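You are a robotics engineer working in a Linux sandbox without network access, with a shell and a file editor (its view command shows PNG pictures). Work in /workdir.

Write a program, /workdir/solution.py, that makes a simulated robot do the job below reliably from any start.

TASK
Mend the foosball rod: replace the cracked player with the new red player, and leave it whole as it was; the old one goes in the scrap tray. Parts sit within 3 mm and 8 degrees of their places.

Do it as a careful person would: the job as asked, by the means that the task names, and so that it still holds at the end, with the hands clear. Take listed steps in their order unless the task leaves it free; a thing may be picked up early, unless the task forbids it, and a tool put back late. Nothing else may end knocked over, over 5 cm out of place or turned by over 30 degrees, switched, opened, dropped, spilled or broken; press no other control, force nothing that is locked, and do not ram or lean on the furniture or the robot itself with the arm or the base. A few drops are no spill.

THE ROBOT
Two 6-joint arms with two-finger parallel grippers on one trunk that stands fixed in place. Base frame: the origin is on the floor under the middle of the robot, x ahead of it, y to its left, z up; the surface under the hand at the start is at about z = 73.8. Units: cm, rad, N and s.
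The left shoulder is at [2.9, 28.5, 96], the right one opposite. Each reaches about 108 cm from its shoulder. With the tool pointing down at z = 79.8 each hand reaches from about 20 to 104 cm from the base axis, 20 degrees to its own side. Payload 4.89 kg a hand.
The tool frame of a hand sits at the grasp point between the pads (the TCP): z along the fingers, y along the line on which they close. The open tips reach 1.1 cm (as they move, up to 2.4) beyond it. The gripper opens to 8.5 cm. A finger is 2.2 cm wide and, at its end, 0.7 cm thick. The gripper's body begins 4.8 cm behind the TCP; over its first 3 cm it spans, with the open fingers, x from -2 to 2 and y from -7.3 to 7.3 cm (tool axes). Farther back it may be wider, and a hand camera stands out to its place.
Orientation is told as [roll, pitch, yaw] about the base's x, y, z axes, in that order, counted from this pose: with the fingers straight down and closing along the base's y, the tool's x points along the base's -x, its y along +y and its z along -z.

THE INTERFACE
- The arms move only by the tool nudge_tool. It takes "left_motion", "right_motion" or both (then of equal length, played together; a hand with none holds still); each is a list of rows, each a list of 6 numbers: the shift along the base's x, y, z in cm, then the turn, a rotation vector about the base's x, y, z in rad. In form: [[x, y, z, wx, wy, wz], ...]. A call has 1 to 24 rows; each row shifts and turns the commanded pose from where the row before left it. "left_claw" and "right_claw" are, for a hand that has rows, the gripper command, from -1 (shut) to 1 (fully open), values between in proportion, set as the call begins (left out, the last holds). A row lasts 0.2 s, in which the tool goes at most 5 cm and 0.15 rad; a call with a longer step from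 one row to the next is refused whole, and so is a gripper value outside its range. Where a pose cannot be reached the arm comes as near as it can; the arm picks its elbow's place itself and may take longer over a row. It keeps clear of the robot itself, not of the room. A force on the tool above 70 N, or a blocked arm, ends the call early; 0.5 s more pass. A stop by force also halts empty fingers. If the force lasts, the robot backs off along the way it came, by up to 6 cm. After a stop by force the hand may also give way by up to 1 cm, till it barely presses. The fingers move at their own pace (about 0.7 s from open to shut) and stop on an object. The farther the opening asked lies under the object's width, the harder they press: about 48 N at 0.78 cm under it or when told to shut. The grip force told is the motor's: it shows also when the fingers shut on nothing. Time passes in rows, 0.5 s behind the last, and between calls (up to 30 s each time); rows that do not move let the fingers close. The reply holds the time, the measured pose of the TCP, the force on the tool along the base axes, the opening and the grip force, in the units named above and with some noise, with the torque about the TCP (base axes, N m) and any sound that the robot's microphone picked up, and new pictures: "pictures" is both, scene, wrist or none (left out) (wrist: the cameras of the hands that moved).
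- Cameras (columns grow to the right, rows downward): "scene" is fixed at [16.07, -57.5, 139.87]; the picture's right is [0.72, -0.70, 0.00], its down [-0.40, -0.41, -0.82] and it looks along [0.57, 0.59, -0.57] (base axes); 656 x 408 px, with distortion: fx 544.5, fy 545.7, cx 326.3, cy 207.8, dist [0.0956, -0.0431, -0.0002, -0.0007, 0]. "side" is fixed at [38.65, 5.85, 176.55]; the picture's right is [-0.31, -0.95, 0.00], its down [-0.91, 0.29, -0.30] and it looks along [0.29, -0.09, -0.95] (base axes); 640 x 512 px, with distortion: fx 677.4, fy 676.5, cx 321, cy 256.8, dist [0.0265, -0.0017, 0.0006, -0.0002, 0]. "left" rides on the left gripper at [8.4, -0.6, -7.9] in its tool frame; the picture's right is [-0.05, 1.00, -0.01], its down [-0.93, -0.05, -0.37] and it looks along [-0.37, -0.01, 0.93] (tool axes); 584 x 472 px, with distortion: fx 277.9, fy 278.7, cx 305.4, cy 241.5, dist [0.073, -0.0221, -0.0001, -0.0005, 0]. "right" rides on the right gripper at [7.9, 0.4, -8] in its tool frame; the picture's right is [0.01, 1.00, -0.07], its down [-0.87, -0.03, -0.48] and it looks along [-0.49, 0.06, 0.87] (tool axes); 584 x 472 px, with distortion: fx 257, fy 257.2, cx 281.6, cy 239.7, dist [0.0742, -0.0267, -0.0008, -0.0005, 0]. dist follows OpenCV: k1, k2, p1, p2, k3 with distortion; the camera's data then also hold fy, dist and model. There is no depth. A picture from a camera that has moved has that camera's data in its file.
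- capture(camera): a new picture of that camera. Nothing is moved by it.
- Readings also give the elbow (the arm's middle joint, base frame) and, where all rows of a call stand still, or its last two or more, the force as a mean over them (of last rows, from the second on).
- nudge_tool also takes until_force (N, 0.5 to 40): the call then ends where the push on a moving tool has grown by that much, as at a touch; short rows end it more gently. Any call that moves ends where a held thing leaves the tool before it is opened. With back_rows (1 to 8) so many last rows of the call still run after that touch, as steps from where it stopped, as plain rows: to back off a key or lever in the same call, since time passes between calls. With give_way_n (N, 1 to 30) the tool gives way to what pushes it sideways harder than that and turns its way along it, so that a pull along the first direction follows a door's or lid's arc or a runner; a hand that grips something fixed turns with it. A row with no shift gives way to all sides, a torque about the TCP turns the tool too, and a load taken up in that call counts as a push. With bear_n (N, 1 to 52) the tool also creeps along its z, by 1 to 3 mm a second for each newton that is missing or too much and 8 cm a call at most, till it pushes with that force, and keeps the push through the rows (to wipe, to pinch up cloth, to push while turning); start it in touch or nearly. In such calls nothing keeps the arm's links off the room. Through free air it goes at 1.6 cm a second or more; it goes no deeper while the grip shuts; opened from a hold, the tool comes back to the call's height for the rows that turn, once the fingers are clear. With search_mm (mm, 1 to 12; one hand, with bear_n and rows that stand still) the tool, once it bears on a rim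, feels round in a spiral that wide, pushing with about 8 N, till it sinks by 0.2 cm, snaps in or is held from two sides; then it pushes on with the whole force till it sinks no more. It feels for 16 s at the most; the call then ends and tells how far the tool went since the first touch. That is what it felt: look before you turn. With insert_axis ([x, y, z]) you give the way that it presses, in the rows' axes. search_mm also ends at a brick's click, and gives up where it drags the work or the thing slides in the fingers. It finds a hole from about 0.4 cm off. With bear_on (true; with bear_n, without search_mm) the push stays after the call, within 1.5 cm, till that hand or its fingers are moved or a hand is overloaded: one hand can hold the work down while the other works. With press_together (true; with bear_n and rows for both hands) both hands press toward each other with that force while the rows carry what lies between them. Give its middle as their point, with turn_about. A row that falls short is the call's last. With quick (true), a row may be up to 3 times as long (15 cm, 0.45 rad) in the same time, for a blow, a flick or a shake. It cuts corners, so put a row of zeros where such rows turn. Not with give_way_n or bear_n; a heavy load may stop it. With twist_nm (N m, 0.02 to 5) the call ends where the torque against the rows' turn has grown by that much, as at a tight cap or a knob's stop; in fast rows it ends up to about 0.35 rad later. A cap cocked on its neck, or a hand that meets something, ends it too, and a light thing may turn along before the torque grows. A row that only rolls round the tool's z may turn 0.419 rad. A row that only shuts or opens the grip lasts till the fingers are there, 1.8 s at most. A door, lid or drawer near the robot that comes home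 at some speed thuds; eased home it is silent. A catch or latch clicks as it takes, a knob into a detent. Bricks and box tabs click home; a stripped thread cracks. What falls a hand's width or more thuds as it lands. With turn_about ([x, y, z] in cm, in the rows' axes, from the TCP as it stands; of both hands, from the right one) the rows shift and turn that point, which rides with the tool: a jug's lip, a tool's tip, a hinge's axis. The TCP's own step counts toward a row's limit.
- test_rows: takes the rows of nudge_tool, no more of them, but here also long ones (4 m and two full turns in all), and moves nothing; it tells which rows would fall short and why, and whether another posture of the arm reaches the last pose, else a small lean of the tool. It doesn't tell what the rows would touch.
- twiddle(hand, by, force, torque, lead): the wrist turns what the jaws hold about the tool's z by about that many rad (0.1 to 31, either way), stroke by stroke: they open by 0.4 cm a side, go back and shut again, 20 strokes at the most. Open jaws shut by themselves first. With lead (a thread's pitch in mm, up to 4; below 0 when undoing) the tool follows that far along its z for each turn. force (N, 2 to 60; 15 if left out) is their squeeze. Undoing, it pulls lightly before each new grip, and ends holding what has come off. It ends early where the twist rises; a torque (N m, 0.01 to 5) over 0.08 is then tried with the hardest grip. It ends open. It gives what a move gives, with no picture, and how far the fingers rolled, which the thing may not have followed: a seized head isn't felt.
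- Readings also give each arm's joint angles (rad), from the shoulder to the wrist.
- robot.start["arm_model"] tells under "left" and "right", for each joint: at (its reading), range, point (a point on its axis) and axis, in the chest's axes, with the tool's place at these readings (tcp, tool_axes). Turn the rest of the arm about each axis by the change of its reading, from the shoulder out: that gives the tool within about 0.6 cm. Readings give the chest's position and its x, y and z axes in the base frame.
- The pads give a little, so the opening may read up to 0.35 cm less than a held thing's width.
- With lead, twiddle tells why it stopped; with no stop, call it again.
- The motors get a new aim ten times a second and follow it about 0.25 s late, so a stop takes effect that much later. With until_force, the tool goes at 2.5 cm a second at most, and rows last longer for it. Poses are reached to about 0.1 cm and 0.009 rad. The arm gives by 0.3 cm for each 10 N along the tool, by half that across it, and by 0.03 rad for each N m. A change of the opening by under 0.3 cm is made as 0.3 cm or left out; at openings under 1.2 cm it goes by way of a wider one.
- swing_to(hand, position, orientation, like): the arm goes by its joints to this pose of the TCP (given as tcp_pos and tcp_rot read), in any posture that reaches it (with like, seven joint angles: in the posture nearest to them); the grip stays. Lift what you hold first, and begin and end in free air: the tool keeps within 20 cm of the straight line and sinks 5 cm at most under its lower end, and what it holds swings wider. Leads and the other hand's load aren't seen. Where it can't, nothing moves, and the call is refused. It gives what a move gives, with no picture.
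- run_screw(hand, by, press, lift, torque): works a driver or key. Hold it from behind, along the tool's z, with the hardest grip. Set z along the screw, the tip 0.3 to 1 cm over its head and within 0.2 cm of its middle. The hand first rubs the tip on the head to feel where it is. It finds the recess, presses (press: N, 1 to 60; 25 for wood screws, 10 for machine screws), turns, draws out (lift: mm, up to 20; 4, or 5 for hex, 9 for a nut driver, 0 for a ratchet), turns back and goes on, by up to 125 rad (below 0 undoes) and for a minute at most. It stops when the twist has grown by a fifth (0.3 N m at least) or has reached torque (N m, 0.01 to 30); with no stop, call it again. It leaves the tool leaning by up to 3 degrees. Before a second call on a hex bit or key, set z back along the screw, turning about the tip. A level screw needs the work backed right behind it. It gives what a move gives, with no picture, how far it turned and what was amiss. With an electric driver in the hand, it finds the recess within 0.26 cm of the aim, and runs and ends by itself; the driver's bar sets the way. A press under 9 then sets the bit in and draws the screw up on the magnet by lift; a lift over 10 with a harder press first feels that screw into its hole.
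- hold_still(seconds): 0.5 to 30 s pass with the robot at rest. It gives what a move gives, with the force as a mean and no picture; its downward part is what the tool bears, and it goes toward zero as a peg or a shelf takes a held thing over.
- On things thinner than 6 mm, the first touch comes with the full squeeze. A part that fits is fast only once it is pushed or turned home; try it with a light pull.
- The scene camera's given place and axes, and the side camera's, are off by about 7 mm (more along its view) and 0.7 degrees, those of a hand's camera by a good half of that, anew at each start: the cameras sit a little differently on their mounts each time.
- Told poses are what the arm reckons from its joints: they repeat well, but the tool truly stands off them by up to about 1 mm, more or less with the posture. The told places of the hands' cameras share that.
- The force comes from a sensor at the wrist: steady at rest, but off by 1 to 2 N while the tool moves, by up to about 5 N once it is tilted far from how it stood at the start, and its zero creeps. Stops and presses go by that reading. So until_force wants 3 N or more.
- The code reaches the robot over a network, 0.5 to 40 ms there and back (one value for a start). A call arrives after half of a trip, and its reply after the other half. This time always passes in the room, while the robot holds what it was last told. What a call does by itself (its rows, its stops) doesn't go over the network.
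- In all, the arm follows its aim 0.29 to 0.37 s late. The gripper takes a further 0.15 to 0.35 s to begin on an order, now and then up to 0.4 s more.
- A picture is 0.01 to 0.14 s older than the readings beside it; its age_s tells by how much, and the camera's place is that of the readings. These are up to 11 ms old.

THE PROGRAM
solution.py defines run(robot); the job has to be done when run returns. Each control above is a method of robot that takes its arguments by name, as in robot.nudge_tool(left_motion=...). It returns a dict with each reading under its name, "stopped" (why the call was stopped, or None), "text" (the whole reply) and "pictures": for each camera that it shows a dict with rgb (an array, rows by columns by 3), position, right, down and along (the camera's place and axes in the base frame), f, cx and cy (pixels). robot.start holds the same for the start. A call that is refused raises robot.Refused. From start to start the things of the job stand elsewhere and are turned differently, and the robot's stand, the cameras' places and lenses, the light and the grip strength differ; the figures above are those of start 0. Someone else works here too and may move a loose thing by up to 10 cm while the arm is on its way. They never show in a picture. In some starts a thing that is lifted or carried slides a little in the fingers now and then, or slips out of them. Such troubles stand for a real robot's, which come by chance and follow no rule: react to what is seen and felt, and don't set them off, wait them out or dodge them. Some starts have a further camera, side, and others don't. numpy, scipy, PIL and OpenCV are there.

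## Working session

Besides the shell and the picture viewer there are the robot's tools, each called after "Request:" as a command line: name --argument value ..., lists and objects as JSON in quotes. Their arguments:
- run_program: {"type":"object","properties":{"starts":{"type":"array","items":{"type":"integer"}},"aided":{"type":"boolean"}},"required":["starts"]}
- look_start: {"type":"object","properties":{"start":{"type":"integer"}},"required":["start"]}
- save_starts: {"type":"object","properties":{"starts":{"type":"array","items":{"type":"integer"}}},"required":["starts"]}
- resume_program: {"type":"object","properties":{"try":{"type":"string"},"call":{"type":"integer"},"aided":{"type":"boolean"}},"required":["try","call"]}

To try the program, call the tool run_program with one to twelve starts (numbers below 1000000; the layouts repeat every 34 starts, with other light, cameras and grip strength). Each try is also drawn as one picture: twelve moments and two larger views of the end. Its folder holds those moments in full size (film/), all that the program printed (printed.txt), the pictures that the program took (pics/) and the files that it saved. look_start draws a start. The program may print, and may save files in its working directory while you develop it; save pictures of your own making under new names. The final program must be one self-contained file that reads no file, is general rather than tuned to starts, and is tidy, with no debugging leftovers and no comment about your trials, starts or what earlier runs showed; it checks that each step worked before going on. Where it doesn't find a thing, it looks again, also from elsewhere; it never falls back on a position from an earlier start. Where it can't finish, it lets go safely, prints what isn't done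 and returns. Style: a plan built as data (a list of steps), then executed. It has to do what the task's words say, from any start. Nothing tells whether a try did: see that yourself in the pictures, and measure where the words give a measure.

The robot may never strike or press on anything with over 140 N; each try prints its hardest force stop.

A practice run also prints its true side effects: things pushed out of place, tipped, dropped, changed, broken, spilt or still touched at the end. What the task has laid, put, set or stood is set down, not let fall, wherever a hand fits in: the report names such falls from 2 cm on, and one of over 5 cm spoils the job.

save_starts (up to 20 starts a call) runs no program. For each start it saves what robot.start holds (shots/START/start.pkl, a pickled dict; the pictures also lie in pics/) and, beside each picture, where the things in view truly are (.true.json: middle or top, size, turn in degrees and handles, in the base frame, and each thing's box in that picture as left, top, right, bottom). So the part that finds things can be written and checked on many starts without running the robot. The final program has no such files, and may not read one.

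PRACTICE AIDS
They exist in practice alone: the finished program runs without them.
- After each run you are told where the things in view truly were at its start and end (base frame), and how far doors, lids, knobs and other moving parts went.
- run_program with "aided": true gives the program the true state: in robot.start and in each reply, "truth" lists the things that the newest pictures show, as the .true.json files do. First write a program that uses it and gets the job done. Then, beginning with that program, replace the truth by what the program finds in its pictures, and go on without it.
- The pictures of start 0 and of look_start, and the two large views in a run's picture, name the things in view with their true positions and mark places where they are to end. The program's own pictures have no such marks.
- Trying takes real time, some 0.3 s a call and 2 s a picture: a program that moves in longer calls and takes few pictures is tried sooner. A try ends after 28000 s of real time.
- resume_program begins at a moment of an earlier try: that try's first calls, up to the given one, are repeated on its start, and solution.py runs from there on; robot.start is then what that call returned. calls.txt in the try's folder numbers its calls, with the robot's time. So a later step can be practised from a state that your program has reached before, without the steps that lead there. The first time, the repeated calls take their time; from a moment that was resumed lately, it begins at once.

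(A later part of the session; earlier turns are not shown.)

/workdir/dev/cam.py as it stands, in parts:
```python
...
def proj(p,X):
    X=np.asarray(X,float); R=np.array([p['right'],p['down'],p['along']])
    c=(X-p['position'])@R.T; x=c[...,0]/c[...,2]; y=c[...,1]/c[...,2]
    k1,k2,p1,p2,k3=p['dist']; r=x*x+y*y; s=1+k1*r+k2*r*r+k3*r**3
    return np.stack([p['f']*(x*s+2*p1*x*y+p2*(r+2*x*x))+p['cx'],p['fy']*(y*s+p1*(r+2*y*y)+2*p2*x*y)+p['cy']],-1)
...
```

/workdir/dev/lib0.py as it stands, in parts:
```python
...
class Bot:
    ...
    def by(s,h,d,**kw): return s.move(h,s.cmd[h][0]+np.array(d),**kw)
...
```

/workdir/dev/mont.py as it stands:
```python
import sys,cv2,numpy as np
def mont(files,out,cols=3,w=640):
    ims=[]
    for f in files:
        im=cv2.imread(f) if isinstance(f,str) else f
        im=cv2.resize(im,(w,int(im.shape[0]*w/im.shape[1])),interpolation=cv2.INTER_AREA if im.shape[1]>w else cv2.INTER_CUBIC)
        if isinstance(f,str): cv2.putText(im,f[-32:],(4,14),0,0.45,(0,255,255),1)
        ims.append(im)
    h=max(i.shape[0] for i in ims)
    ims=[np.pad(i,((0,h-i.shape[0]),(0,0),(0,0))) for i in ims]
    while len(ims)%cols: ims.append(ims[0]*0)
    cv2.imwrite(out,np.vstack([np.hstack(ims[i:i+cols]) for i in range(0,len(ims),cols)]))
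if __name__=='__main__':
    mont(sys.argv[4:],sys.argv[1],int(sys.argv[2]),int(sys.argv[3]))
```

Request:
run_program --starts '[0,2,3,12,13,18,22,26]' --aided true

```text
start 0: the program ran to its end; ended at 20 s after 14 calls; force stops 0; side effects: none; picture: runs/005_start0/film.png
truly, at the start (base frame, cm): rubber bumper middle [69.5, -5.9, 78.1], turned -97.0 degrees; red player middle [69.4, -7.2, 79.9], turned -97.0 degrees; white spacer middle [69.5, -5.9, 82.7], turned -97.0 degrees; red player middle [57.9, -18.8, 74.8], turned -166.0 degrees; white spacer middle [69.5, -5.9, 88.3], turned -97.0 degrees; red player middle [69.4, -7.2, 91.1], turned -97.0 degrees; rubber bumper middle [69.5, -5.9, 93.0], turned -97.0 degrees; black rod grip middle [69.5, -5.9, 98.9], turned -97.0 degrees; cracked player middle [69.4, -7.2, 85.5], turned -97.0 degrees; scrap tray top [75.3, 17.8, 74.2], turned -108.0 degrees; scrap tray middle [75.3, 17.8, 75.2], turned -108.0 degrees
truly, at the end (base frame, cm): rubber bumper middle [69.5, -5.9, 78.1], turned -97.0 degrees; red player middle [69.4, -7.2, 79.9], turned -97.0 degrees; white spacer middle [69.5, -5.9, 82.7], turned -97.0 degrees; red player middle [57.9, -18.8, 74.8], turned -166.0 degrees; white spacer middle [69.5, -5.9, 88.3], turned -97.0 degrees; red player middle [69.4, -7.2, 91.1], turned -97.0 degrees; rubber bumper middle [69.5, -5.9, 93.0], turned -97.0 degrees; black rod grip middle [69.5, -5.9, 98.9], turned -97.0 degrees; cracked player middle [69.4, -7.2, 85.5], turned -97.0 degrees; scrap tray top [75.3, 17.8, 74.2], turned -108.0 degrees; scrap tray middle [75.3, 17.8, 75.2], turned -108.0 degrees; foosball leaflet middle [85.3, -20.9, 87.0], turned -99.0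 degrees; valve plunger middle [84.3, 39.3, 76.2], turned -126.0 degrees

start 2: the program ran to its end; ended at 19 s after 14 calls; force stops 0; side effects: none; picture: runs/005_start2/film.png
truly, at the start (base frame, cm): rubber bumper middle [76.0, -8.8, 79.1], turned -94.0 degrees; red player middle [75.9, -10.1, 81.0], turned -94.0 degrees; white spacer middle [76.0, -8.8, 83.8], turned -94.0 degrees; red player middle [75.2, -27.9, 75.8], turned 113.0 degrees; white spacer middle [76.0, -8.8, 89.4], turned -94.0 degrees; red player middle [75.9, -10.1, 92.2], turned -94.0 degrees; rubber bumper middle [76.0, -8.8, 94.1], turned -94.0 degrees; black rod grip middle [76.0, -8.8, 100.0], turned -94.0 degrees; cracked player middle [75.9, -10.1, 86.6], turned -94.0 degrees; scrap tray top [80.9, 17.9, 75.2], turned -96.0 degrees
truly, at the end (base frame, cm): rubber bumper middle [76.0, -8.8, 79.1], turned -94.0 degrees; red player middle [75.9, -10.1, 81.0], turned -94.0 degrees; white spacer middle [76.0, -8.8, 83.8], turned -94.0 degrees; red player middle [75.2, -27.9, 75.8], turned 113.0 degrees; white spacer middle [76.0, -8.8, 89.4], turned -94.0 degrees; red player middle [75.9, -10.1, 92.2], turned -94.0 degrees; rubber bumper middle [76.0, -8.8, 94.1], turned -94.0 degrees; black rod grip middle [76.0, -8.8, 100.0], turned -94.0 degrees; cracked player middle [75.9, -10.1, 86.6], turned -94.0 degrees; scrap tray top [80.9, 17.9, 75.2], turned -96.0 degrees; scrap tray middle [80.9, 17.9, 76.2], turned -96.0 degrees

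start 3: the program ran to its end; ended at 20 s after 14 calls; force stops 0; side effects: none; picture: runs/005_start3/film.png
truly, at the start (base frame, cm): rubber bumper middle [74.9, 25.8, 78.6], turned -94.0 degrees; red player middle [74.8, 24.6, 80.5], turned -94.0 degrees; white spacer middle [74.9, 25.8, 83.3], turned -94.0 degrees; red player middle [86.9, 22.1, 75.3], turned 70.0 degrees; white spacer middle [74.9, 25.8, 88.9], turned -94.0 degrees; red player middle [74.8, 24.5, 91.6], turned -94.0 degrees; rubber bumper middle [74.9, 25.8, 93.5], turned -94.0 degrees; black rod grip middle [74.9, 25.8, 99.5], turned -94.0 degrees; cracked player middle [74.8, 24.5, 86.1], turned -94.0 degrees; scrap tray top [79.4, 50.1, 74.7], turned -75.0 degrees; scrap tray middle [79.4, 50.1, 75.7], turned -75.0 degrees; red bumper cap middle [66.9, -17.3, 75.3], turned -118.0 degrees; skirt spring middle [52.5, -26.0, 74.7], turned -55.0 degrees
truly, at the end (base frame, cm): rubber bumper middle [74.9, 25.8, 78.6], turned -94.0 degrees; red player middle [74.8, 24.6, 80.5], turned -94.0 degrees; white spacer middle [74.9, 25.8, 83.3], turned -94.0 degrees; red player middle [86.9, 22.1, 75.3], turned 70.0 degrees; white spacer middle [74.9, 25.8, 88.9], turned -94.0 degrees; red player middle [74.8, 24.5, 91.6], turned -94.0 degrees; rubber bumper middle [74.9, 25.8, 93.5], turned -94.0 degrees; black rod grip middle [74.9, 25.8, 99.5], turned -94.0 degrees; cracked player middle [74.8, 24.5, 86.1], turned -94.0 degrees; scrap tray top [79.4, 50.1, 74.7], turned -75.0 degrees; foosball leaflet middle [103.4, 6.9, 87.6], turned -101.0 degrees; scrap tray middle [79.4, 50.1, 75.7], turned -75.0 degrees; red bumper cap middle [66.9, -17.3, 75.3], turned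 -118.0 degrees; kicker ring middle [81.4, -18.8, 76.9], turned -90.0 degrees

start 12: the program ran to its end; ended at 21 s after 14 calls; force stops 0; side effects: none; picture: runs/005_start12/film.png
truly, at the start (base frame, cm): rubber bumper middle [83.9, -20.1, 77.7], turned -129.0 degrees; red player middle [83.1, -21.1, 79.6], turned -129.0 degrees; white spacer middle [83.9, -20.1, 82.4], turned -129.0 degrees; red player middle [76.7, -15.0, 74.4], turned 4.0 degrees; white spacer middle [83.9, -20.1, 87.9], turned -129.0 degrees; red player middle [83.1, -21.1, 90.7], turned -129.0 degrees; rubber bumper middle [83.9, -20.1, 92.6], turned -129.0 degrees; black rod grip middle [83.9, -20.1, 98.5], turned -129.0 degrees; cracked player middle [83.1, -21.1, 85.1], turned -129.0 degrees; scrap tray top [103.0, 0.2, 73.8], turned -123.0 degrees; red bumper cap middle [54.8, -53.4, 74.4], turned -129.0 degrees; yellow bumper skirt middle [45.1, -44.0, 74.2], turned -143.0 degrees; kicker ring middle [67.3, -64.9, 76.0], turned 179.0 degrees; orange bumper lamp middle [59.3, -64.8, 75.5], turned 179.0 degrees
truly, at the end (base frame, cm): rubber bumper middle [83.9, -20.1, 77.7], turned -129.0 degrees; red player middle [83.1, -21.1, 79.6], turned -129.0 degrees; white spacer middle [83.9, -20.1, 82.4], turned -129.0 degrees; red player middle [76.7, -15.0, 74.4], turned 4.0 degrees; white spacer middle [83.9, -20.1, 87.9], turned -129.0 degrees; red player middle [83.1, -21.1, 90.7], turned -129.0 degrees; rubber bumper middle [83.9, -20.1, 92.6], turned -129.0 degrees; black rod grip middle [83.9, -20.1, 98.5], turned -129.0 degrees; cracked player middle [83.1, -21.1, 85.1], turned -129.0 degrees; scrap tray top [103.0, 0.2, 73.8], turned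 -123.0 degrees; scrap tray middle [103.0, 0.2, 74.8], turned -123.0 degrees; foosball leaflet middle [96.2, -54.3, 86.6], turned -125.0 degrees

start 13: the program ran to its end; ended at 20 s after 14 calls; force stops 0; side effects: none; picture: runs/005_start13/film.png
truly, at the start (base frame, cm): rubber bumper middle [73.9, -3.7, 78.7], turned -84.0 degrees; red player middle [74.1, -5.0, 80.6], turned -84.0 degrees; white spacer middle [73.9, -3.7, 83.4], turned -84.0 degrees; red player middle [91.5, -19.6, 75.4], turned 91.0 degrees; white spacer middle [73.9, -3.7, 89.0], turned -84.0 degrees; red player middle [74.1, -5.0, 91.7], turned -84.0 degrees; rubber bumper middle [73.9, -3.8, 93.6], turned -84.0 degrees; black rod grip middle [73.9, -3.7, 99.6], turned -84.0 degrees; cracked player middle [74.1, -5.0, 86.2], turned -84.0 degrees; scrap tray top [76.8, 24.8, 74.8], turned -67.0 degrees
truly, at the end (base frame, cm): rubber bumper middle [73.9, -3.7, 78.7], turned -84.0 degrees; red player middle [74.1, -5.0, 80.6], turned -84.0 degrees; white spacer middle [73.9, -3.7, 83.4], turned -84.0 degrees; red player middle [91.5, -19.6, 75.4], turned 91.0 degrees; white spacer middle [73.9, -3.7, 89.0], turned -84.0 degrees; red player middle [74.1, -5.0, 91.7], turned -84.0 degrees; rubber bumper middle [73.9, -3.8, 93.6], turned -84.0 degrees; black rod grip middle [73.9, -3.7, 99.6], turned -84.0 degrees; cracked player middle [74.1, -5.0, 86.2], turned -84.0 degrees; scrap tray top [76.8, 24.8, 74.8], turned -67.0 degrees; scrap tray middle [76.8, 24.8, 75.8], turned -67.0 degrees; foosball leaflet middle [107.2, -10.5, 87.7], turned -81.0 degrees

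start 18: the program ran to its end; ended at 22 s after 14 calls; force stops 0; side effects: none; picture: runs/005_start18/film.png
truly, at the start (base frame, cm): rubber bumper middle [83.7, 18.7, 78.0], turned -59.0 degrees; red player middle [84.3, 17.6, 79.9], turned -59.0 degrees; white spacer middle [83.7, 18.7, 82.7], turned -59.0 degrees; red player middle [91.9, 27.0, 74.7], turned -50.0 degrees; white spacer middle [83.7, 18.6, 88.2], turned -59.0 degrees; red player middle [84.3, 17.5, 91.0], turned -59.0 degrees; rubber bumper middle [83.7, 18.6, 92.9], turned -59.0 degrees; black rod grip middle [83.7, 18.7, 98.8], turned -59.0 degrees; cracked player middle [84.3, 17.6, 85.4], turned -59.0 degrees; scrap tray top [74.0, 44.8, 74.1], turned -58.0 degrees; scrap tray middle [74.0, 44.8, 75.1], turned -58.0 degrees; valve plunger middle [58.6, 67.3, 76.1], turned -9.0 degrees; plunger rest middle [57.7, 67.4, 74.8], turned -9.0 degrees
truly, at the end (base frame, cm): rubber bumper middle [83.7, 18.7, 78.0], turned -59.0 degrees; red player middle [84.3, 17.6, 79.9], turned -59.0 degrees; white spacer middle [83.7, 18.7, 82.7], turned -59.0 degrees; red player middle [91.9, 27.0, 74.7], turned -50.0 degrees; white spacer middle [83.7, 18.6, 88.2], turned -59.0 degrees; red player middle [84.3, 17.5, 91.0], turned -59.0 degrees; rubber bumper middle [83.7, 18.6, 92.9], turned -59.0 degrees; black rod grip middle [83.7, 18.7, 98.8], turned -59.0 degrees; cracked player middle [84.3, 17.6, 85.4], turned -59.0 degrees; scrap tray top [74.0, 44.8, 74.1], turned -58.0 degrees; foosball leaflet middle [115.1, 18.1, 86.9], turned -62.0 degrees; scrap tray middle [74.0, 44.8, 75.1], turned -58.0 degrees; red bumper cap middle [99.9, -20.8, 74.7], turned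 -69.0 degrees; yellow bumper skirt middle [90.2, -28.8, 74.5], turned -86.0 degrees

start 22: the program ran to its end; ended at 21 s after 14 calls; force stops 0; side effects: none; picture: runs/005_start22/film.png
truly, at the start (base frame, cm): rubber bumper middle [86.9, -12.9, 78.7], turned -88.0 degrees; red player middle [86.9, -14.2, 80.6], turned -88.0 degrees; white spacer middle [86.9, -13.0, 83.4], turned -88.0 degrees; red player middle [77.2, -17.8, 75.4], turned -29.0 degrees; white spacer middle [86.9, -13.0, 88.9], turned -88.0 degrees; red player middle [86.9, -14.3, 91.7], turned -88.0 degrees; rubber bumper middle [86.9, -13.0, 93.6], turned -88.0 degrees; black rod grip middle [86.9, -12.9, 99.5], turned -88.0 degrees; cracked player middle [86.9, -14.2, 86.1], turned -88.0 degrees; scrap tray top [87.4, 13.8, 74.8], turned -76.0 degrees
truly, at the end (base frame, cm): rubber bumper middle [86.9, -12.9, 78.7], turned -88.0 degrees; red player middle [86.9, -14.2, 80.6], turned -88.0 degrees; white spacer middle [86.9, -13.0, 83.4], turned -88.0 degrees; red player middle [77.2, -17.8, 75.4], turned -29.0 degrees; white spacer middle [86.9, -13.0, 88.9], turned -88.0 degrees; red player middle [86.9, -14.3, 91.7], turned -88.0 degrees; rubber bumper middle [86.9, -13.0, 93.6], turned -88.0 degrees; black rod grip middle [86.9, -12.9, 99.5], turned -88.0 degrees; cracked player middle [86.9, -14.2, 86.1], turned -88.0 degrees; scrap tray top [87.4, 13.8, 74.8], turned -76.0 degrees; scrap tray middle [87.4, 13.8, 75.8], turned -76.0 degrees

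start 26: the program ran to its end; ended at 20 s after 14 calls; force stops 0; side effects: none; picture: runs/005_start26/film.png
truly, at the start (base frame, cm): rubber bumper middle [67.1, -18.2, 77.8], turned -86.0 degrees; red player middle [67.2, -19.5, 79.7], turned -86.0 degrees; white spacer middle [67.1, -18.2, 82.5], turned -86.0 degrees; red player middle [73.8, -14.5, 74.5], turned 65.0 degrees; white spacer middle [67.1, -18.2, 88.0], turned -86.0 degrees; red player middle [67.2, -19.5, 90.8], turned -86.0 degrees; rubber bumper middle [67.1, -18.2, 92.7], turned -86.0 degrees; black rod grip middle [67.1, -18.2, 98.6], turned -86.0 degrees; cracked player middle [67.2, -19.5, 85.2], turned -86.0 degrees; scrap tray top [57.2, -15.5, 73.9], turned -78.0 degrees; scrap tray middle [57.2, -15.5, 74.9], turned -78.0 degrees
truly, at the end (base frame, cm): rubber bumper middle [67.1, -18.2, 77.8], turned -86.0 degrees; red player middle [67.2, -19.5, 79.7], turned -86.0 degrees; white spacer middle [67.1, -18.2, 82.5], turned -86.0 degrees; red player middle [73.8, -14.5, 74.5], turned 65.0 degrees; white spacer middle [67.1, -18.2, 88.0], turned -86.0 degrees; red player middle [67.2, -19.5, 90.8], turned -86.0 degrees; rubber bumper middle [67.1, -18.2, 92.7], turned -86.0 degrees; black rod grip middle [67.1, -18.2, 98.6], turned -86.0 degrees; cracked player middle [67.2, -19.5, 85.2], turned -86.0 degrees; scrap tray top [57.2, -15.5, 73.9], turned -78.0 degrees; scrap tray middle [57.2, -15.5, 74.9], turned -78.0 degrees; foosball leaflet middle [93.6, -37.2, 86.8], turned -79.0 degrees
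```

```bash
cd /workdir; ls runs; python3 dev/mont.py v/m1.jpg 6 320 $(ls runs/*_start{12,13,18,22,26}/pics/*.png | grep -v 000_)
```

```text
003_start0
004_start0
005_start0
005_start12
005_start13
005_start18
005_start2
005_start22
005_start26
005_start3
```

View /workdir/v/m1.jpg

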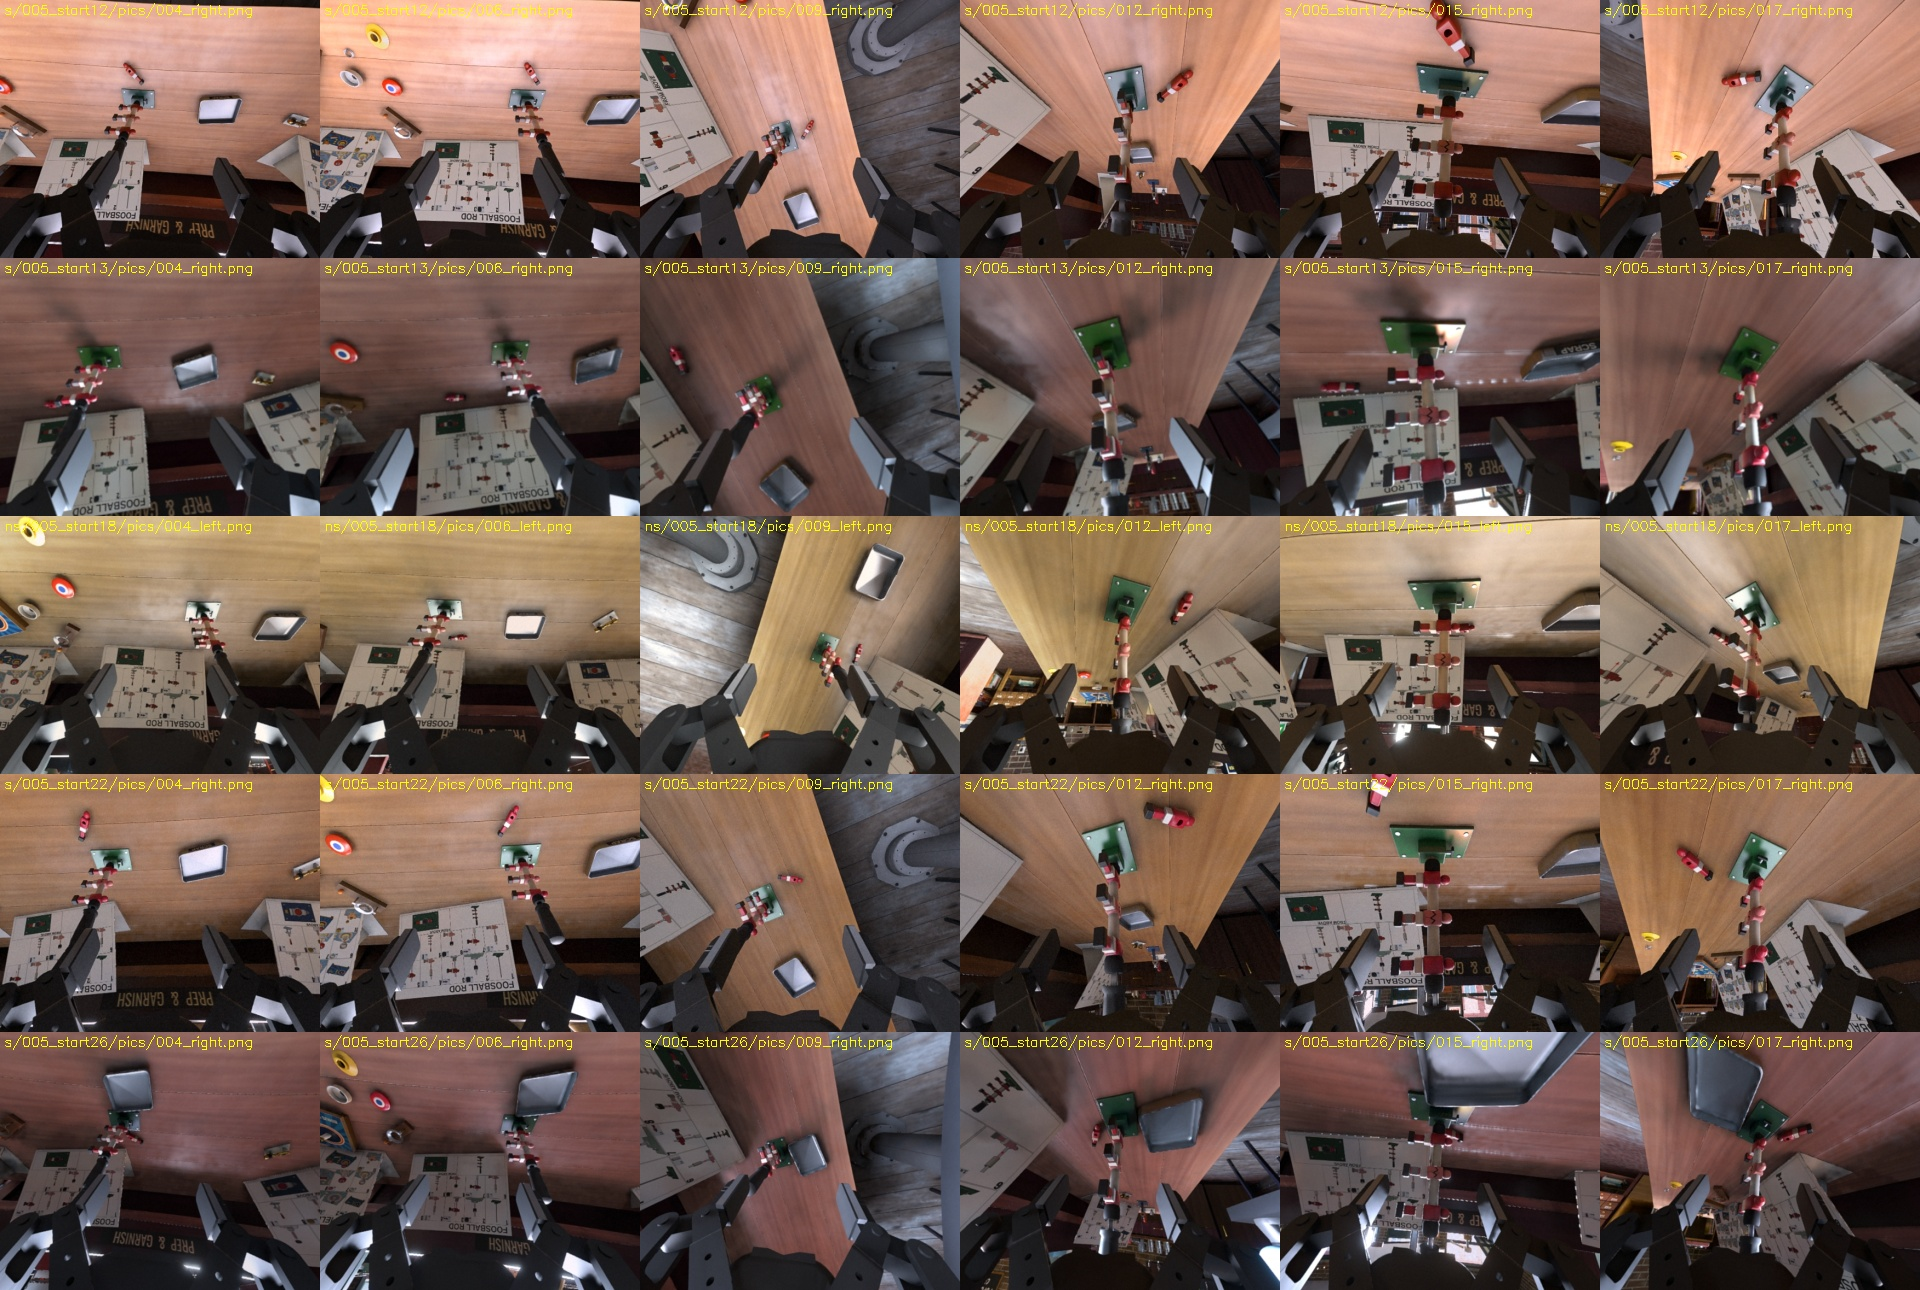

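```bash
cd /workdir; mkdir -p src; cat > src/p1_geometry.py <<'E'
"""Mend the foosball rod.

The grip, bumper, top player and spacer come off the upright rod and are parked on the bench,
the cracked player goes into the scrap tray, and the new player and the parked parts go back on.

Things are found by matching models of their shapes to the pictures. A pose is a 4x4 matrix in
the base frame. A hand always keeps its jaws' line level, so it is told by a "stance" of five
numbers: x, y, z, heading and tilt. Units: cm, rad, N.
"""
from dataclasses import dataclass, field
from itertools import product

import cv2
import numpy as np
from scipy.spatial.transform import Rotation

# ------------------------------------------------------------------------------------ geometry

UP = np.array([0.0, 0.0, 1.0])
DEG = np.pi / 180
QUARTER = np.pi / 2


def frame(shift=(0, 0, 0), turn=(0, 0, 0)):
    """The pose with this position and this rotation vector."""
    pose = np.eye(4)
    pose[:3, :3] = cv2.Rodrigues(np.array(turn, float))[0]
    pose[:3, 3] = shift
    return pose


def carry(pose, points):
    """Points given in a pose's own axes, in the axes that the pose is given in."""
    return np.asarray(points, float) @ pose[:3, :3].T + pose[:3, 3]


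def moved(pose, shift=(0, 0, 0), turn=(0, 0, 0)):
    """A pose turned about its own origin and shifted, both in the base's axes."""
    return frame(pose[:3, 3] + shift, turn) @ frame(-pose[:3, 3]) @ pose


def slid(pose, by):
    """A pose slid over the bench by (x, y, yaw)."""
    return moved(pose, (by[0], by[1], 0), UP * by[2])


def bearing(vector):
    return np.arctan2(vector[1], vector[0])


def toward(heading):
    return np.array([np.cos(heading), np.sin(heading), 0.0])


def wrap(angle):
    return (angle + np.pi) % (2 * np.pi) - np.pi


def length(vectors):
    return np.linalg.norm(vectors, axis=-1)


def unit(vectors):
    return vectors / np.maximum(length(vectors), 1e-9)[..., None]


def grid(*axes):
    """Every combination of the axes' values, one to a row."""
    return np.stack(np.meshgrid(*axes, indexing="ij"), -1).reshape(-1, len(axes)).astype(float)


E
cat > src/p2_shapes.py <<'E'
# -------------------------------------------------------------------------------------- shapes


@dataclass(eq=False)
class Solid:
    """A convex piece of a thing, and the colour by which it stands out from its surroundings."""
    colour: str | None
    corners: np.ndarray

    def at(self, pose):
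        return Solid(self.colour, carry(pose, self.corners))


def block(colour, x, half_y, z, rounding=0.12):
    inset = np.array([rounding, -rounding])
    core = grid(x + inset, (-half_y, half_y) + inset, z + inset)
    outward = np.sign(core - core.mean(0))[:, None] * unit(grid((0, 1), (0, 1), (0, 1))[1:])
    return Solid(colour, (core[:, None] + rounding * outward).reshape(-1, 3))


def lathe(colour, profile, x=0.0, y=0.0):
    """A solid of revolution about an upright axis, from (radius, height) pairs."""
    angles = np.arange(0, 360, 15) * DEG
    return Solid(colour, np.array([(x + r * np.cos(a), y + r * np.sin(a), z)
                                   for r, z in profile for a in angles]))


def ball(colour, x, radius):
    angles = np.arange(-80, 81, 20) * DEG
    return lathe(colour, radius * np.c_[np.cos(angles), np.sin(angles)], x)


def placed(solids, pose):
    return [solid.at(pose) for solid in solids]


PLAYER_SOLIDS = [block("red", (-1.15, 1.4), 0.85, (-1, 1)),
                 ball("red", -1.72, 0.68),
                 block("white", (1.4, 2.45), 0.72, (-0.88, 0.88)),
                 block("red", (2.45, 4.05), 0.45, (-0.6, 0.6)),
                 block("black", (4.05, 5.05), 0.62, (-1, 1))]
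SPACER_SOLIDS = [lathe("white", [(0.73, -1.8), (0.73, 1.8)])]
BUMPER_SOLIDS = [lathe("black", [(0.92, -0.9), (1.12, -0.4), (1.12, 0.4), (0.92, 0.9)])]
GRIP_SOLIDS = [lathe("black", [(1.08, -3.0), (1.27, 0.5), (1.22, 3.3), (0.7, 3.65), (0.1, 3.75)]),
               lathe("black", [(1.3, -3.75), (1.3, -3.2)])]
STAND_SOLIDS = [block("green", (-5.5, 5.5), 4, (0, 0.5)),
                block("green", (-1.8, 1.8), 1.5, (0.5, 3.4))] + [
    lathe(None, [(0.35, 0.5), (0.2, 0.65)], x, y) for x in (-4.5, 4.5) for y in (-3, 3)]
E
cat > src/p3_vision.py <<'E'
# -------------------------------------------------------------------------------------- vision

# Brightness, red against green, and green against blue, from the logarithms of R, G and B.
OPPONENTS = np.array([[0.33, 0.45, 0.22], [1, -1, 0], [0, 1, -1]], np.float32)
EDGE_WEIGHTS = np.array([1.0, 1.6, 0.9], np.float32)
COLOURS = ("red", "green", "black", "white", "grey")


def sample(image, pixels):
    """The image's values at fractional pixels, given as an array of shape (n, m, 2)."""
    return cv2.remap(image, np.clip(pixels, -9, 9999).astype(np.float32), None, cv2.INTER_LINEAR,
                     borderMode=cv2.BORDER_REPLICATE)


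class View:
    """A picture with its camera's geometry.

    `mount` is the correction to the camera's told pose, shared by all pictures of that camera.
    `hand` holds the spheres (x, y, z, radius) of the gripper that carries it.
    """

    def __init__(self, picture, mount=None, hand=()):
        self.picture = picture
        self.mount = np.eye(4) if mount is None else mount
        self.hand = hand
        axes = np.column_stack([picture[name] for name in ("right", "down", "along")])
        self.told = frame(picture["position"], Rotation.from_matrix(axes).as_rotvec())
        self.size = picture["rgb"].shape[:2]
        self.tones = np.log(picture["rgb"].astype(np.float32) + 16) @ OPPONENTS.T
        self.colours = self._colours()
        self._slopes = {}

    @property
    def pose(self):
        return self.told @ self.mount

    def _colours(self):
        """How far each pixel stands out from its surroundings in each of COLOURS, -1 to 1."""
        coarse = cv2.resize(self.picture["rgb"], None, fx=0.25, fy=0.25,
                            interpolation=cv2.INTER_AREA)
        ground = cv2.resize(cv2.medianBlur(coarse, 35), self.size[::-1])
        ground = np.log(ground.astype(np.float32) + 16) @ OPPONENTS.T
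        light, red, yellow = np.moveaxis(cv2.GaussianBlur(self.tones, (0, 0), 0.8) - ground, -1, 0)
        grey = -(red + yellow) / 0.25
        maps = (red / 0.3, -red / 0.3, np.minimum(-light / 0.45, 1.5 * grey),
                np.minimum(grey + np.maximum(light, 0) / 0.4, (light + 0.75) / 0.3), grey)
        return np.clip(np.stack(maps, -1), -1, 1)

    def slopes(self, blur):
        """The products xx, xy and yy of the picture's gradients at about this blur."""
        blur = 0.8 * 2.0 ** np.clip(np.round(np.log2(blur / 0.8)), 0, 3)
        if blur not in self._slopes:
            soft = cv2.GaussianBlur(self.tones * EDGE_WEIGHTS, (0, 0), blur) * np.hypot(blur, 0.9)
            dy, dx = np.gradient(soft, axis=(0, 1))
            self._slopes[blur] = np.stack([dx * dx, dx * dy, dy * dy], -1).sum(2).astype("f")
        return self._slopes[blur]

    def contrast(self, pixels, normals, blur=0.8):
        """How strong an edge crosses these normals at these pixels; a clear one has 1 or more."""
        xx, xy, yy = np.moveaxis(sample(self.slopes(blur), pixels), -1, 0)
        nx, ny = normals[..., 0], normals[..., 1]
        across = xx * nx * nx + 2 * xy * nx * ny + yy * ny * ny
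        return np.sqrt(np.maximum(across - 1.5 * (xx + yy - across), 0)) / 0.1

    def project(self, points):
        return self.pixels(carry(np.linalg.inv(self.pose), points))

    def pixels(self, local):
        """Pixels of points that are given in the camera's axes."""
        data = self.picture
        k1, k2, p1, p2, k3 = data.get("dist", np.zeros(5))
        depth = np.maximum(local[..., 2], 0.3)
        x, y = local[..., 0] / depth, local[..., 1] / depth
        r2 = np.minimum(x * x + y * y, 3.0)
        gain = 1 + r2 * (k1 + r2 * (k2 + r2 * k3)) + 2 * (p1 * y + p2 * x)
        return np.stack([data["f"] * (x * gain + p2 * r2) + data["cx"],
                         data.get("fy", data["f"]) * (y * gain + p1 * r2) + data["cy"]], -1)

    def distance(self, points):
        return length(points - self.pose[:3, 3])

    def scale(self, point):
        """Pixels to a centimetre at this point."""
        return self.picture["f"] / self.distance(point)

    def index(self, pixels):
        """Row and column of the nearest pixel in the picture."""
        return (np.clip(pixels[..., 1] + 0.5, 0, self.size[0] - 1).astype(int),
                np.clip(pixels[..., 0] + 0.5, 0, self.size[1] - 1).astype(int))

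    def paint(self, solids):
        """Which solid shows at each pixel (-1: none), and the corners round each one's outline."""
        labels = np.full(self.size, -1, np.int16)
        rims = {}
        for i in np.argsort([-self.distance(solid.corners.mean(0)) for solid in solids]):
            pixels = np.clip(self.project(solids[i].corners), -3000, 3000).astype(np.float32)
            hull = cv2.convexHull(pixels, returnPoints=False)[:, 0]
            cv2.fillConvexPoly(labels, np.round(pixels[hull] * 8).astype(np.int32), int(i), shift=3)
            rims[i] = solids[i].corners[hull]
        return labels, rims

    def sight(self, screens=()):
        """How far the camera sees at each pixel, past its own hand and these solids."""
        depths = [self.distance(solid.corners.mean(0)) for solid in screens] + [np.inf]
        depth = np.array(depths, np.float32)[self.paint(screens)[0]]
        shell = unit(grid(*[(-1, -0.4, 0.4, 1)] * 3))
        for sphere in self.hand:
            pixels = np.clip(self.project(sphere[:3] + sphere[3] * shell), -3000, 3000)
            cv2.fillConvexPoly(depth, cv2.convexHull(pixels.astype(np.int32)), 0)
        depth[[0, -1]] = depth[:, [0, -1]] = 0
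        return depth


class Sketch:
    """What a view should show of some solids: points on their outlines and inside them."""

    def __init__(self, view, solids, sight):
        self.view = view
        labels, rims = view.paint(solids)
        points, ahead, owners = [], [], []
        self.patches = {}
        for i, rim in rims.items():
            loop = np.vstack([rim, rim[:1]])
            way = np.r_[0, np.cumsum(length(np.diff(view.project(loop), axis=0)))]
            stops = np.linspace(0, way[-1], int(np.clip(way[-1] / 4, 12, 90)), endpoint=False)
            for found, offset in ((points, 0.2), (ahead, 0.4)):
                found.append(np.column_stack([np.interp(stops + offset, way, c) for c in loop.T]))
            owners += [i] * len(stops)
            if solids[i].colour:
                middle, spokes = points[-1].mean(0), points[-1][::len(stops) // 10]
                inner = np.vstack([middle + share * (spokes - middle) for share in (0.35, 0.7)])
                at = view.index(view.project(inner))
                shown = (labels[at] == i) & (sight[at] > view.distance(inner))
                self.patches.setdefault(solids[i].colour, []).extend(inner[shown])
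        points, owners = np.vstack(points), np.array(owners)
        pixels = view.project(points)
        normals = unit(view.project(np.vstack(ahead)) - pixels)[:, ::-1] * (1, -1)
        front = labels[view.index(pixels - 1.3 * normals)] == owners
        shown = front & (sight[view.index(pixels)] > view.distance(points))
        self.share = shown.sum() / max(front.sum(), 1) if shown.sum() > 5 else 0.0
        self.points, self.normals, self.owners = points[shown], normals[shown], owners[shown]

    def profiles(self, offsets, shift=(0, 0)):
        """The contrast found at these distances out from each outline point."""
        normals = self.normals[:, None]
        pixels = self.view.project(self.points)[:, None] + shift + normals * offsets[:, None]
        return self.view.contrast(pixels, normals)

    def best_shift(self, reach):
        """The shift in the picture, of so many pixels at most, that lays the outline on edges."""
        shifts = grid(*[np.arange(-reach, reach + 1)] * 2)
        pixels = self.view.project(self.points) + shifts[:, None]
        return shifts[np.tanh(self.view.contrast(pixels, self.normals)).sum(1).argmax()]

    def edges(self, reach, shift=(0, 0)):
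        """For each outline point the pixel of the nearest good edge, and how sure that is."""
        offsets = np.arange(-reach, reach + 0.01, 0.25)
        strength = cv2.GaussianBlur(self.profiles(offsets, shift), (9, 1), 2)
        inner = strength[:, 1:-1]
        peaks = np.where((inner >= strength[:, :-2]) & (inner > strength[:, 2:]), inner, 0)
        best = (np.tanh(peaks) * np.exp(-(offsets[1:-1] / reach) ** 2)).argmax(1)
        pixels = self.view.project(self.points) + shift + self.normals * offsets[best + 1, None]
        return pixels, np.tanh(peaks[np.arange(len(best)), best]) ** 2


def solve(misfit, guess, spread, sureness, tolerance):
    """Robust least squares: the values, within about `spread` of zero, with the least misfit."""
    values = np.array(guess, float)
    for _ in range(4):
        errors = misfit(values)
        slopes = np.column_stack([(misfit(values + step) - errors) / 1e-4
                                  for step in 1e-4 * np.eye(len(values))])
        weighted = slopes.T * sureness / (1 + (errors / tolerance) ** 2)
        values -= np.linalg.solve(weighted @ slopes + np.diag(spread ** -2.0),
                                  weighted @ errors + values / spread ** 2)
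    return values


def fit(solids, pose_of, spread, views, screens=(), mount_of=None, jump=0.0):
    """Draw the solids' outlines onto the edges in the views; return the values that do so.

    `pose_of(values)` places the solids; `mount_of(values)`, if given, moves the camera on its
    mount. The first guess, all zeros, may be off by `jump` cm in any picture.
    """
    spread = np.array(spread, float)
    values = np.zeros(len(spread))
    sights = [view.sight(screens) for view in views]
    for turn, reach in enumerate((3.0, 3.0, 2.5, 2.0, 2.0)):
        pose, matches, sureness = pose_of(values), [], []
        for view, sight in zip(views, sights):
            sketch = Sketch(view, placed(solids, pose), sight)
            if sketch.share:
                leap = min(int(jump * view.scale(sketch.points.mean(0))), 25) if turn == 0 else 0
                pixels, sure = sketch.edges(reach, sketch.best_shift(leap))
                own = carry(np.linalg.inv(pose), sketch.points)
                matches.append((view, own, sketch.normals, pixels))
                sureness.append(sure)
        if not matches:
            break

        def misfit(trial, matches=matches):
            errors = []
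            for view, own, normals, pixels in matches:
                camera = view.told @ mount_of(trial) if mount_of else view.pose
                drawn = view.pixels(carry(np.linalg.inv(camera) @ pose_of(trial), own))
                errors.append(((drawn - pixels) * normals).sum(1))
            return np.concatenate(errors)

        values = solve(misfit, values, spread, np.concatenate(sureness), 0.7 if turn else 3.0)
        if mount_of:
            views[0].mount[:] = mount_of(values)
    return values


E
cat > dev/vt.py <<'E'
import sys,glob,pickle,time; sys.path.insert(0,'dev')
import numpy as np
np.set_printoptions(precision=2,suppress=True,linewidth=200)
import os
for f in sorted(glob.glob('src/p*.py')): exec(compile(open(f).read(),f,'exec'))
from mont import mont
def tfind(truth,name): return sorted([t for t in truth if t['name']==name and 'centre' in t],key=lambda t:t['centre'][2])
def true_stand(T):
    g=tfind(T,'black rod grip')[0]
    return frame([*g['centre'][:2],g['centre'][2]-25.15],UP*g['yaw']*DEG)
def draw(view,solids,zoom=3,pad=20,full=False):
    sk=Sketch(view,solids,view.sight()); px=view.project(sk.points)
    im=view.picture['rgb'][...,::-1]
    if full or not len(px): lo=np.array([0,0]);hi=np.array(view.size[::-1])
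    else:
        c=(px.min(0)+px.max(0))/2; r=(px.max(0)-px.min(0)).max()/2+pad
        lo=np.maximum(c-r,0).astype(int);hi=(c+r).astype(int)
    im=cv2.resize(im[lo[1]:hi[1],lo[0]:hi[0]],None,fx=zoom,fy=zoom,interpolation=cv2.INTER_CUBIC)
    for p in px: cv2.circle(im,tuple(np.round((p-lo+.5)*zoom-.5).astype(int).tolist()),1,(255,255,0),-1)
    return im
E
cat > dev/model.py <<'E'
exec(open('dev/vt.py').read())
M={'stand':STAND_SOLIDS,'player':PLAYER_SOLIDS,'spacer':SPACER_SOLIDS,'bumper':BUMPER_SOLIDS,'grip':GRIP_SOLIDS}
st=[('stand',0),('bumper',4.3),('player',6.18),('spacer',8.97),('player',11.75),('spacer',14.55),('player',17.34),('bumper',19.24),('grip',25.15)]
def stack(): return [s.at(frame(UP*z)) for n,z in st for s in M[n]],[(n,i,z) for n,z in st for i in range(len(M[n]))]
def hand(p):
    P,R=p['tcp']; g=p['gap']/2
    S=np.array([(x,s*y,z,r) for s in(1,-1) for x,y,z,r in[(0,g+.5,.3,1.3),(0,g+.8,-1.5,1.5),(0,g+1.8,-3.5,2),(0,5.5,-6,2),(0,2.5,-5,2)]])
    return np.c_[S[:,:3]@R.T+P,S[:,3]]
D=[]
for d in sorted(glob.glob('runs/005*')):
    P=pickle.load(open(d+'/pics.pkl','rb')); m=np.eye(4)
    D.append([d,[View(p,m,hand(p)) for p in P],true_stand(sum([p['truth'] for p in P],[]))])
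keys=[(n,i) for n in M for i in range(len(M[n]))]
for it in range(3):
    S,K=stack(); rows=[]
    for k,(d,V,T) in enumerate(D):
        V[0].mount[:]=np.eye(4); t=time.time()
        po=lambda x:moved(T,x[:3],UP*x[3]); mo=lambda x:frame(x[4:7],x[7:])
        x=fit(S,po,[2,2,2,.1,.4,.4,.4,.01,.01,.01],V,mount_of=mo,jump=1.0); rs=[]
        for v in V:
            sk=Sketch(v,placed(S,po(x)),v.sight()); px,w=sk.edges(2.5); own=carry(np.linalg.inv(po(x)),sk.points)
            f=lambda x,o:((v.pixels(carry(np.linalg.inv(v.told@mo(x))@po(x),o))-px)*sk.normals).sum(1)
            e=f(x,own); J=np.zeros((len(e),10*len(D)+6*len(keys)))
            for j in range(10): J[:,10*k+j]=(f(x+1e-4*np.eye(10)[j],own)-e)/1e-4
            G=np.column_stack([(f(x,own+1e-4*np.eye(3)[j])-e)/1e-4 for j in range(3)])
            for r,o in enumerate(sk.owners):
                c=S[o].corners; mid=(c.max(0)+c.min(0))/2; half=np.ptp(c,axis=0)/2; b=10*len(D)+6*keys.index(K[o][:2])
                J[r,b:b+3]=G[r]; J[r,b+3:b+6]=G[r]*(own[r]-mid)/half
            rows.append((J,e,w/(1+(e/.8)**2))); rs.append(np.median(abs(e[w>.3])))
        if it!=1: print(d[9:],x[:3],(x[3]/DEG).round(2),x[4:7],x[7:]/DEG,np.array(rs),round(time.time()-t,1))
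        D[k]=D[k][:3]; 
        if k==0: mont([draw(v,placed(S,po(x))) for v in V[3:]],'v/a.jpg',3,640)
    J,e,w=[np.concatenate(a) for a in zip(*rows)]
    pr=np.r_[np.tile([2,2,2,.1,.4,.4,.4,.01,.01,.01],len(D)),np.concatenate([[.2,.2 if i>1 else .001,.2,.2,.2,.2] if n=='stand' else [.2,.001,.001,.2,.2,.2] if n=='player' else [.001,.001,.001,.1,.1,.001] for n,i in keys])]
    dx=-np.linalg.solve((J.T*w)@J+np.diag(pr**-2),(J.T*w)@e)[10*len(D):].reshape(-1,6)*1.3
    for (n,i),q in zip(keys,dx):
        c=M[n][i].corners; mid=(c.max(0)+c.min(0))/2; half=np.ptp(c,axis=0)/2
        c+=q[:3]+(c-mid)/half*q[3:]
        if it==2: print(n,i,c.min(0),c.max(0))
E
python3 dev/model.py
```

```text
start0 [0.09 0.03 0.06] -0.07 [0.25 0.14 0.5 ] [0.71 0.63 0.1 ] [0.75 0.75 0.75 0.75 0.75 0.75] 0.9
start12 [ 0.07  0.15 -0.01] 0.45 [-0.09  0.04 -0.07] [-0.4   0.25 -0.31] [0.5 0.5 0.5 0.5 0.5 0.5] 0.8
start13 [ 0.1  -0.01  0.1 ] -0.54 [-0.2   0.22  0.39] [ 0.29 -0.07  0.19] [0.5  0.5  0.75 0.75 0.75 0.75] 0.8
start18 [-0.05  0.03  0.05] 0.26 [ 0.54  0.18 -0.54] [-0.28 -0.04 -0.35] [0.5 0.5 0.5 0.5 0.5 0.5] 0.8
start2 [ 0.04  0.08 -0.06] -0.39 [-0.14  0.16  0.01] [-0.2   0.37  0.14] [0.5 0.5 0.5 0.5 0.5 0.5] 0.8
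start22 [-0.04 -0.05  0.05] 0.3 [ 0.27  0.1  -0.09] [-0.14  0.28 -0.3 ] [0.5 0.5 0.5 0.5 0.5 0.5] 0.8
start26 [0.09 0.05 0.02] -0.12 [-0.21  0.04 -0.11] [0.04 0.04 0.18] [0.5  0.5  0.5  0.5  0.5  0.75] 0.8
start3 [ 0.09  0.07 -0.02] 0.28 [-0.3   0.16  0.33] [-0.14  0.11 -0.26] [0.5 0.5 0.5 0.5 0.5 0.5] 0.8
start0 [0.08 0.02 0.12] -0.2 [0.29 0.09 0.76] [0.61 0.49 0.09] [0.5  0.75 0.5  0.5  0.75 0.5 ] 0.6
start12 [0.07 0.12 0.01] 0.24 [-0.07  0.1  -0.02] [-0.31  0.24 -0.26] [0.25 0.25 0.5  0.25 0.5  0.25] 0.6
start13 [ 0.09 -0.03  0.06] -0.99 [-0.19  0.2   0.48] [ 0.29 -0.06  0.22] [0.5  0.5  0.5  0.5  0.75 0.5 ] 0.6
start18 [-0.02  0.03  0.04] -0.36 [ 0.56  0.23 -0.5 ] [-0.19 -0.04 -0.37] [0.5 0.5 0.5 0.5 0.5 0.5] 0.5
start2 [ 0.06  0.06 -0.03] -0.7 [-0.11  0.26  0.08] [-0.04  0.34  0.17] [0.25 0.5  0.5  0.25 0.5  0.25] 0.5
start22 [-0.02 -0.08  0.09] -0.1 [ 0.3   0.19 -0.05] [-0.03  0.25 -0.25] [0.25 0.25 0.5  0.25 0.5  0.25] 0.6
start26 [0.09 0.02 0.03] -0.59 [-0.22  0.09 -0.05] [0.13 0.05 0.19] [0.5 0.5 0.5 0.5 0.5 0.5] 0.6
start3 [ 0.1   0.06 -0.03] -0.33 [-0.3   0.23  0.4 ] [ 0.02  0.11 -0.29] [0.5  0.25 0.25 0.5  0.5  0.25] 0.6
stand 0 [-5.46 -3.83  0.09] [5.45 3.84 0.55]
stand 1 [-1.9  -1.58  0.62] [1.92 1.58 3.12]
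stand 2 [-4.96 -3.5   0.53] [-3.97 -2.81  0.77]
stand 3 [-4.88  2.52  0.38] [-4.1   3.53  0.72]
stand 4 [ 4.   -3.47  0.53] [ 4.97 -2.77  0.72]
stand 5 [4.33 2.38 0.65] [5.03 3.31 0.77]
player 0 [-1.03 -0.79 -0.96] [1.25 0.79 0.96]
player 1 [-2.46 -0.66 -0.67] [-1.06  0.66  0.68]
player 2 [ 1.3  -0.73 -0.83] [2.33 0.73 0.83]
player 3 [ 2.38 -0.44 -0.57] [4.01 0.44 0.58]
player 4 [ 4.07 -0.57 -0.98] [4.97 0.57 0.98]
spacer 0 [-0.72 -0.78 -1.8 ] [0.72 0.78 1.8 ]
bumper 0 [-1.11 -1.15 -0.9 ] [1.11 1.15 0.9 ]
grip 0 [-1.23 -1.29 -3.  ] [1.22 1.29 3.75]
grip 1 [-1.28 -1.35 -3.75] [ 1.28  1.35 -3.2 ]
```

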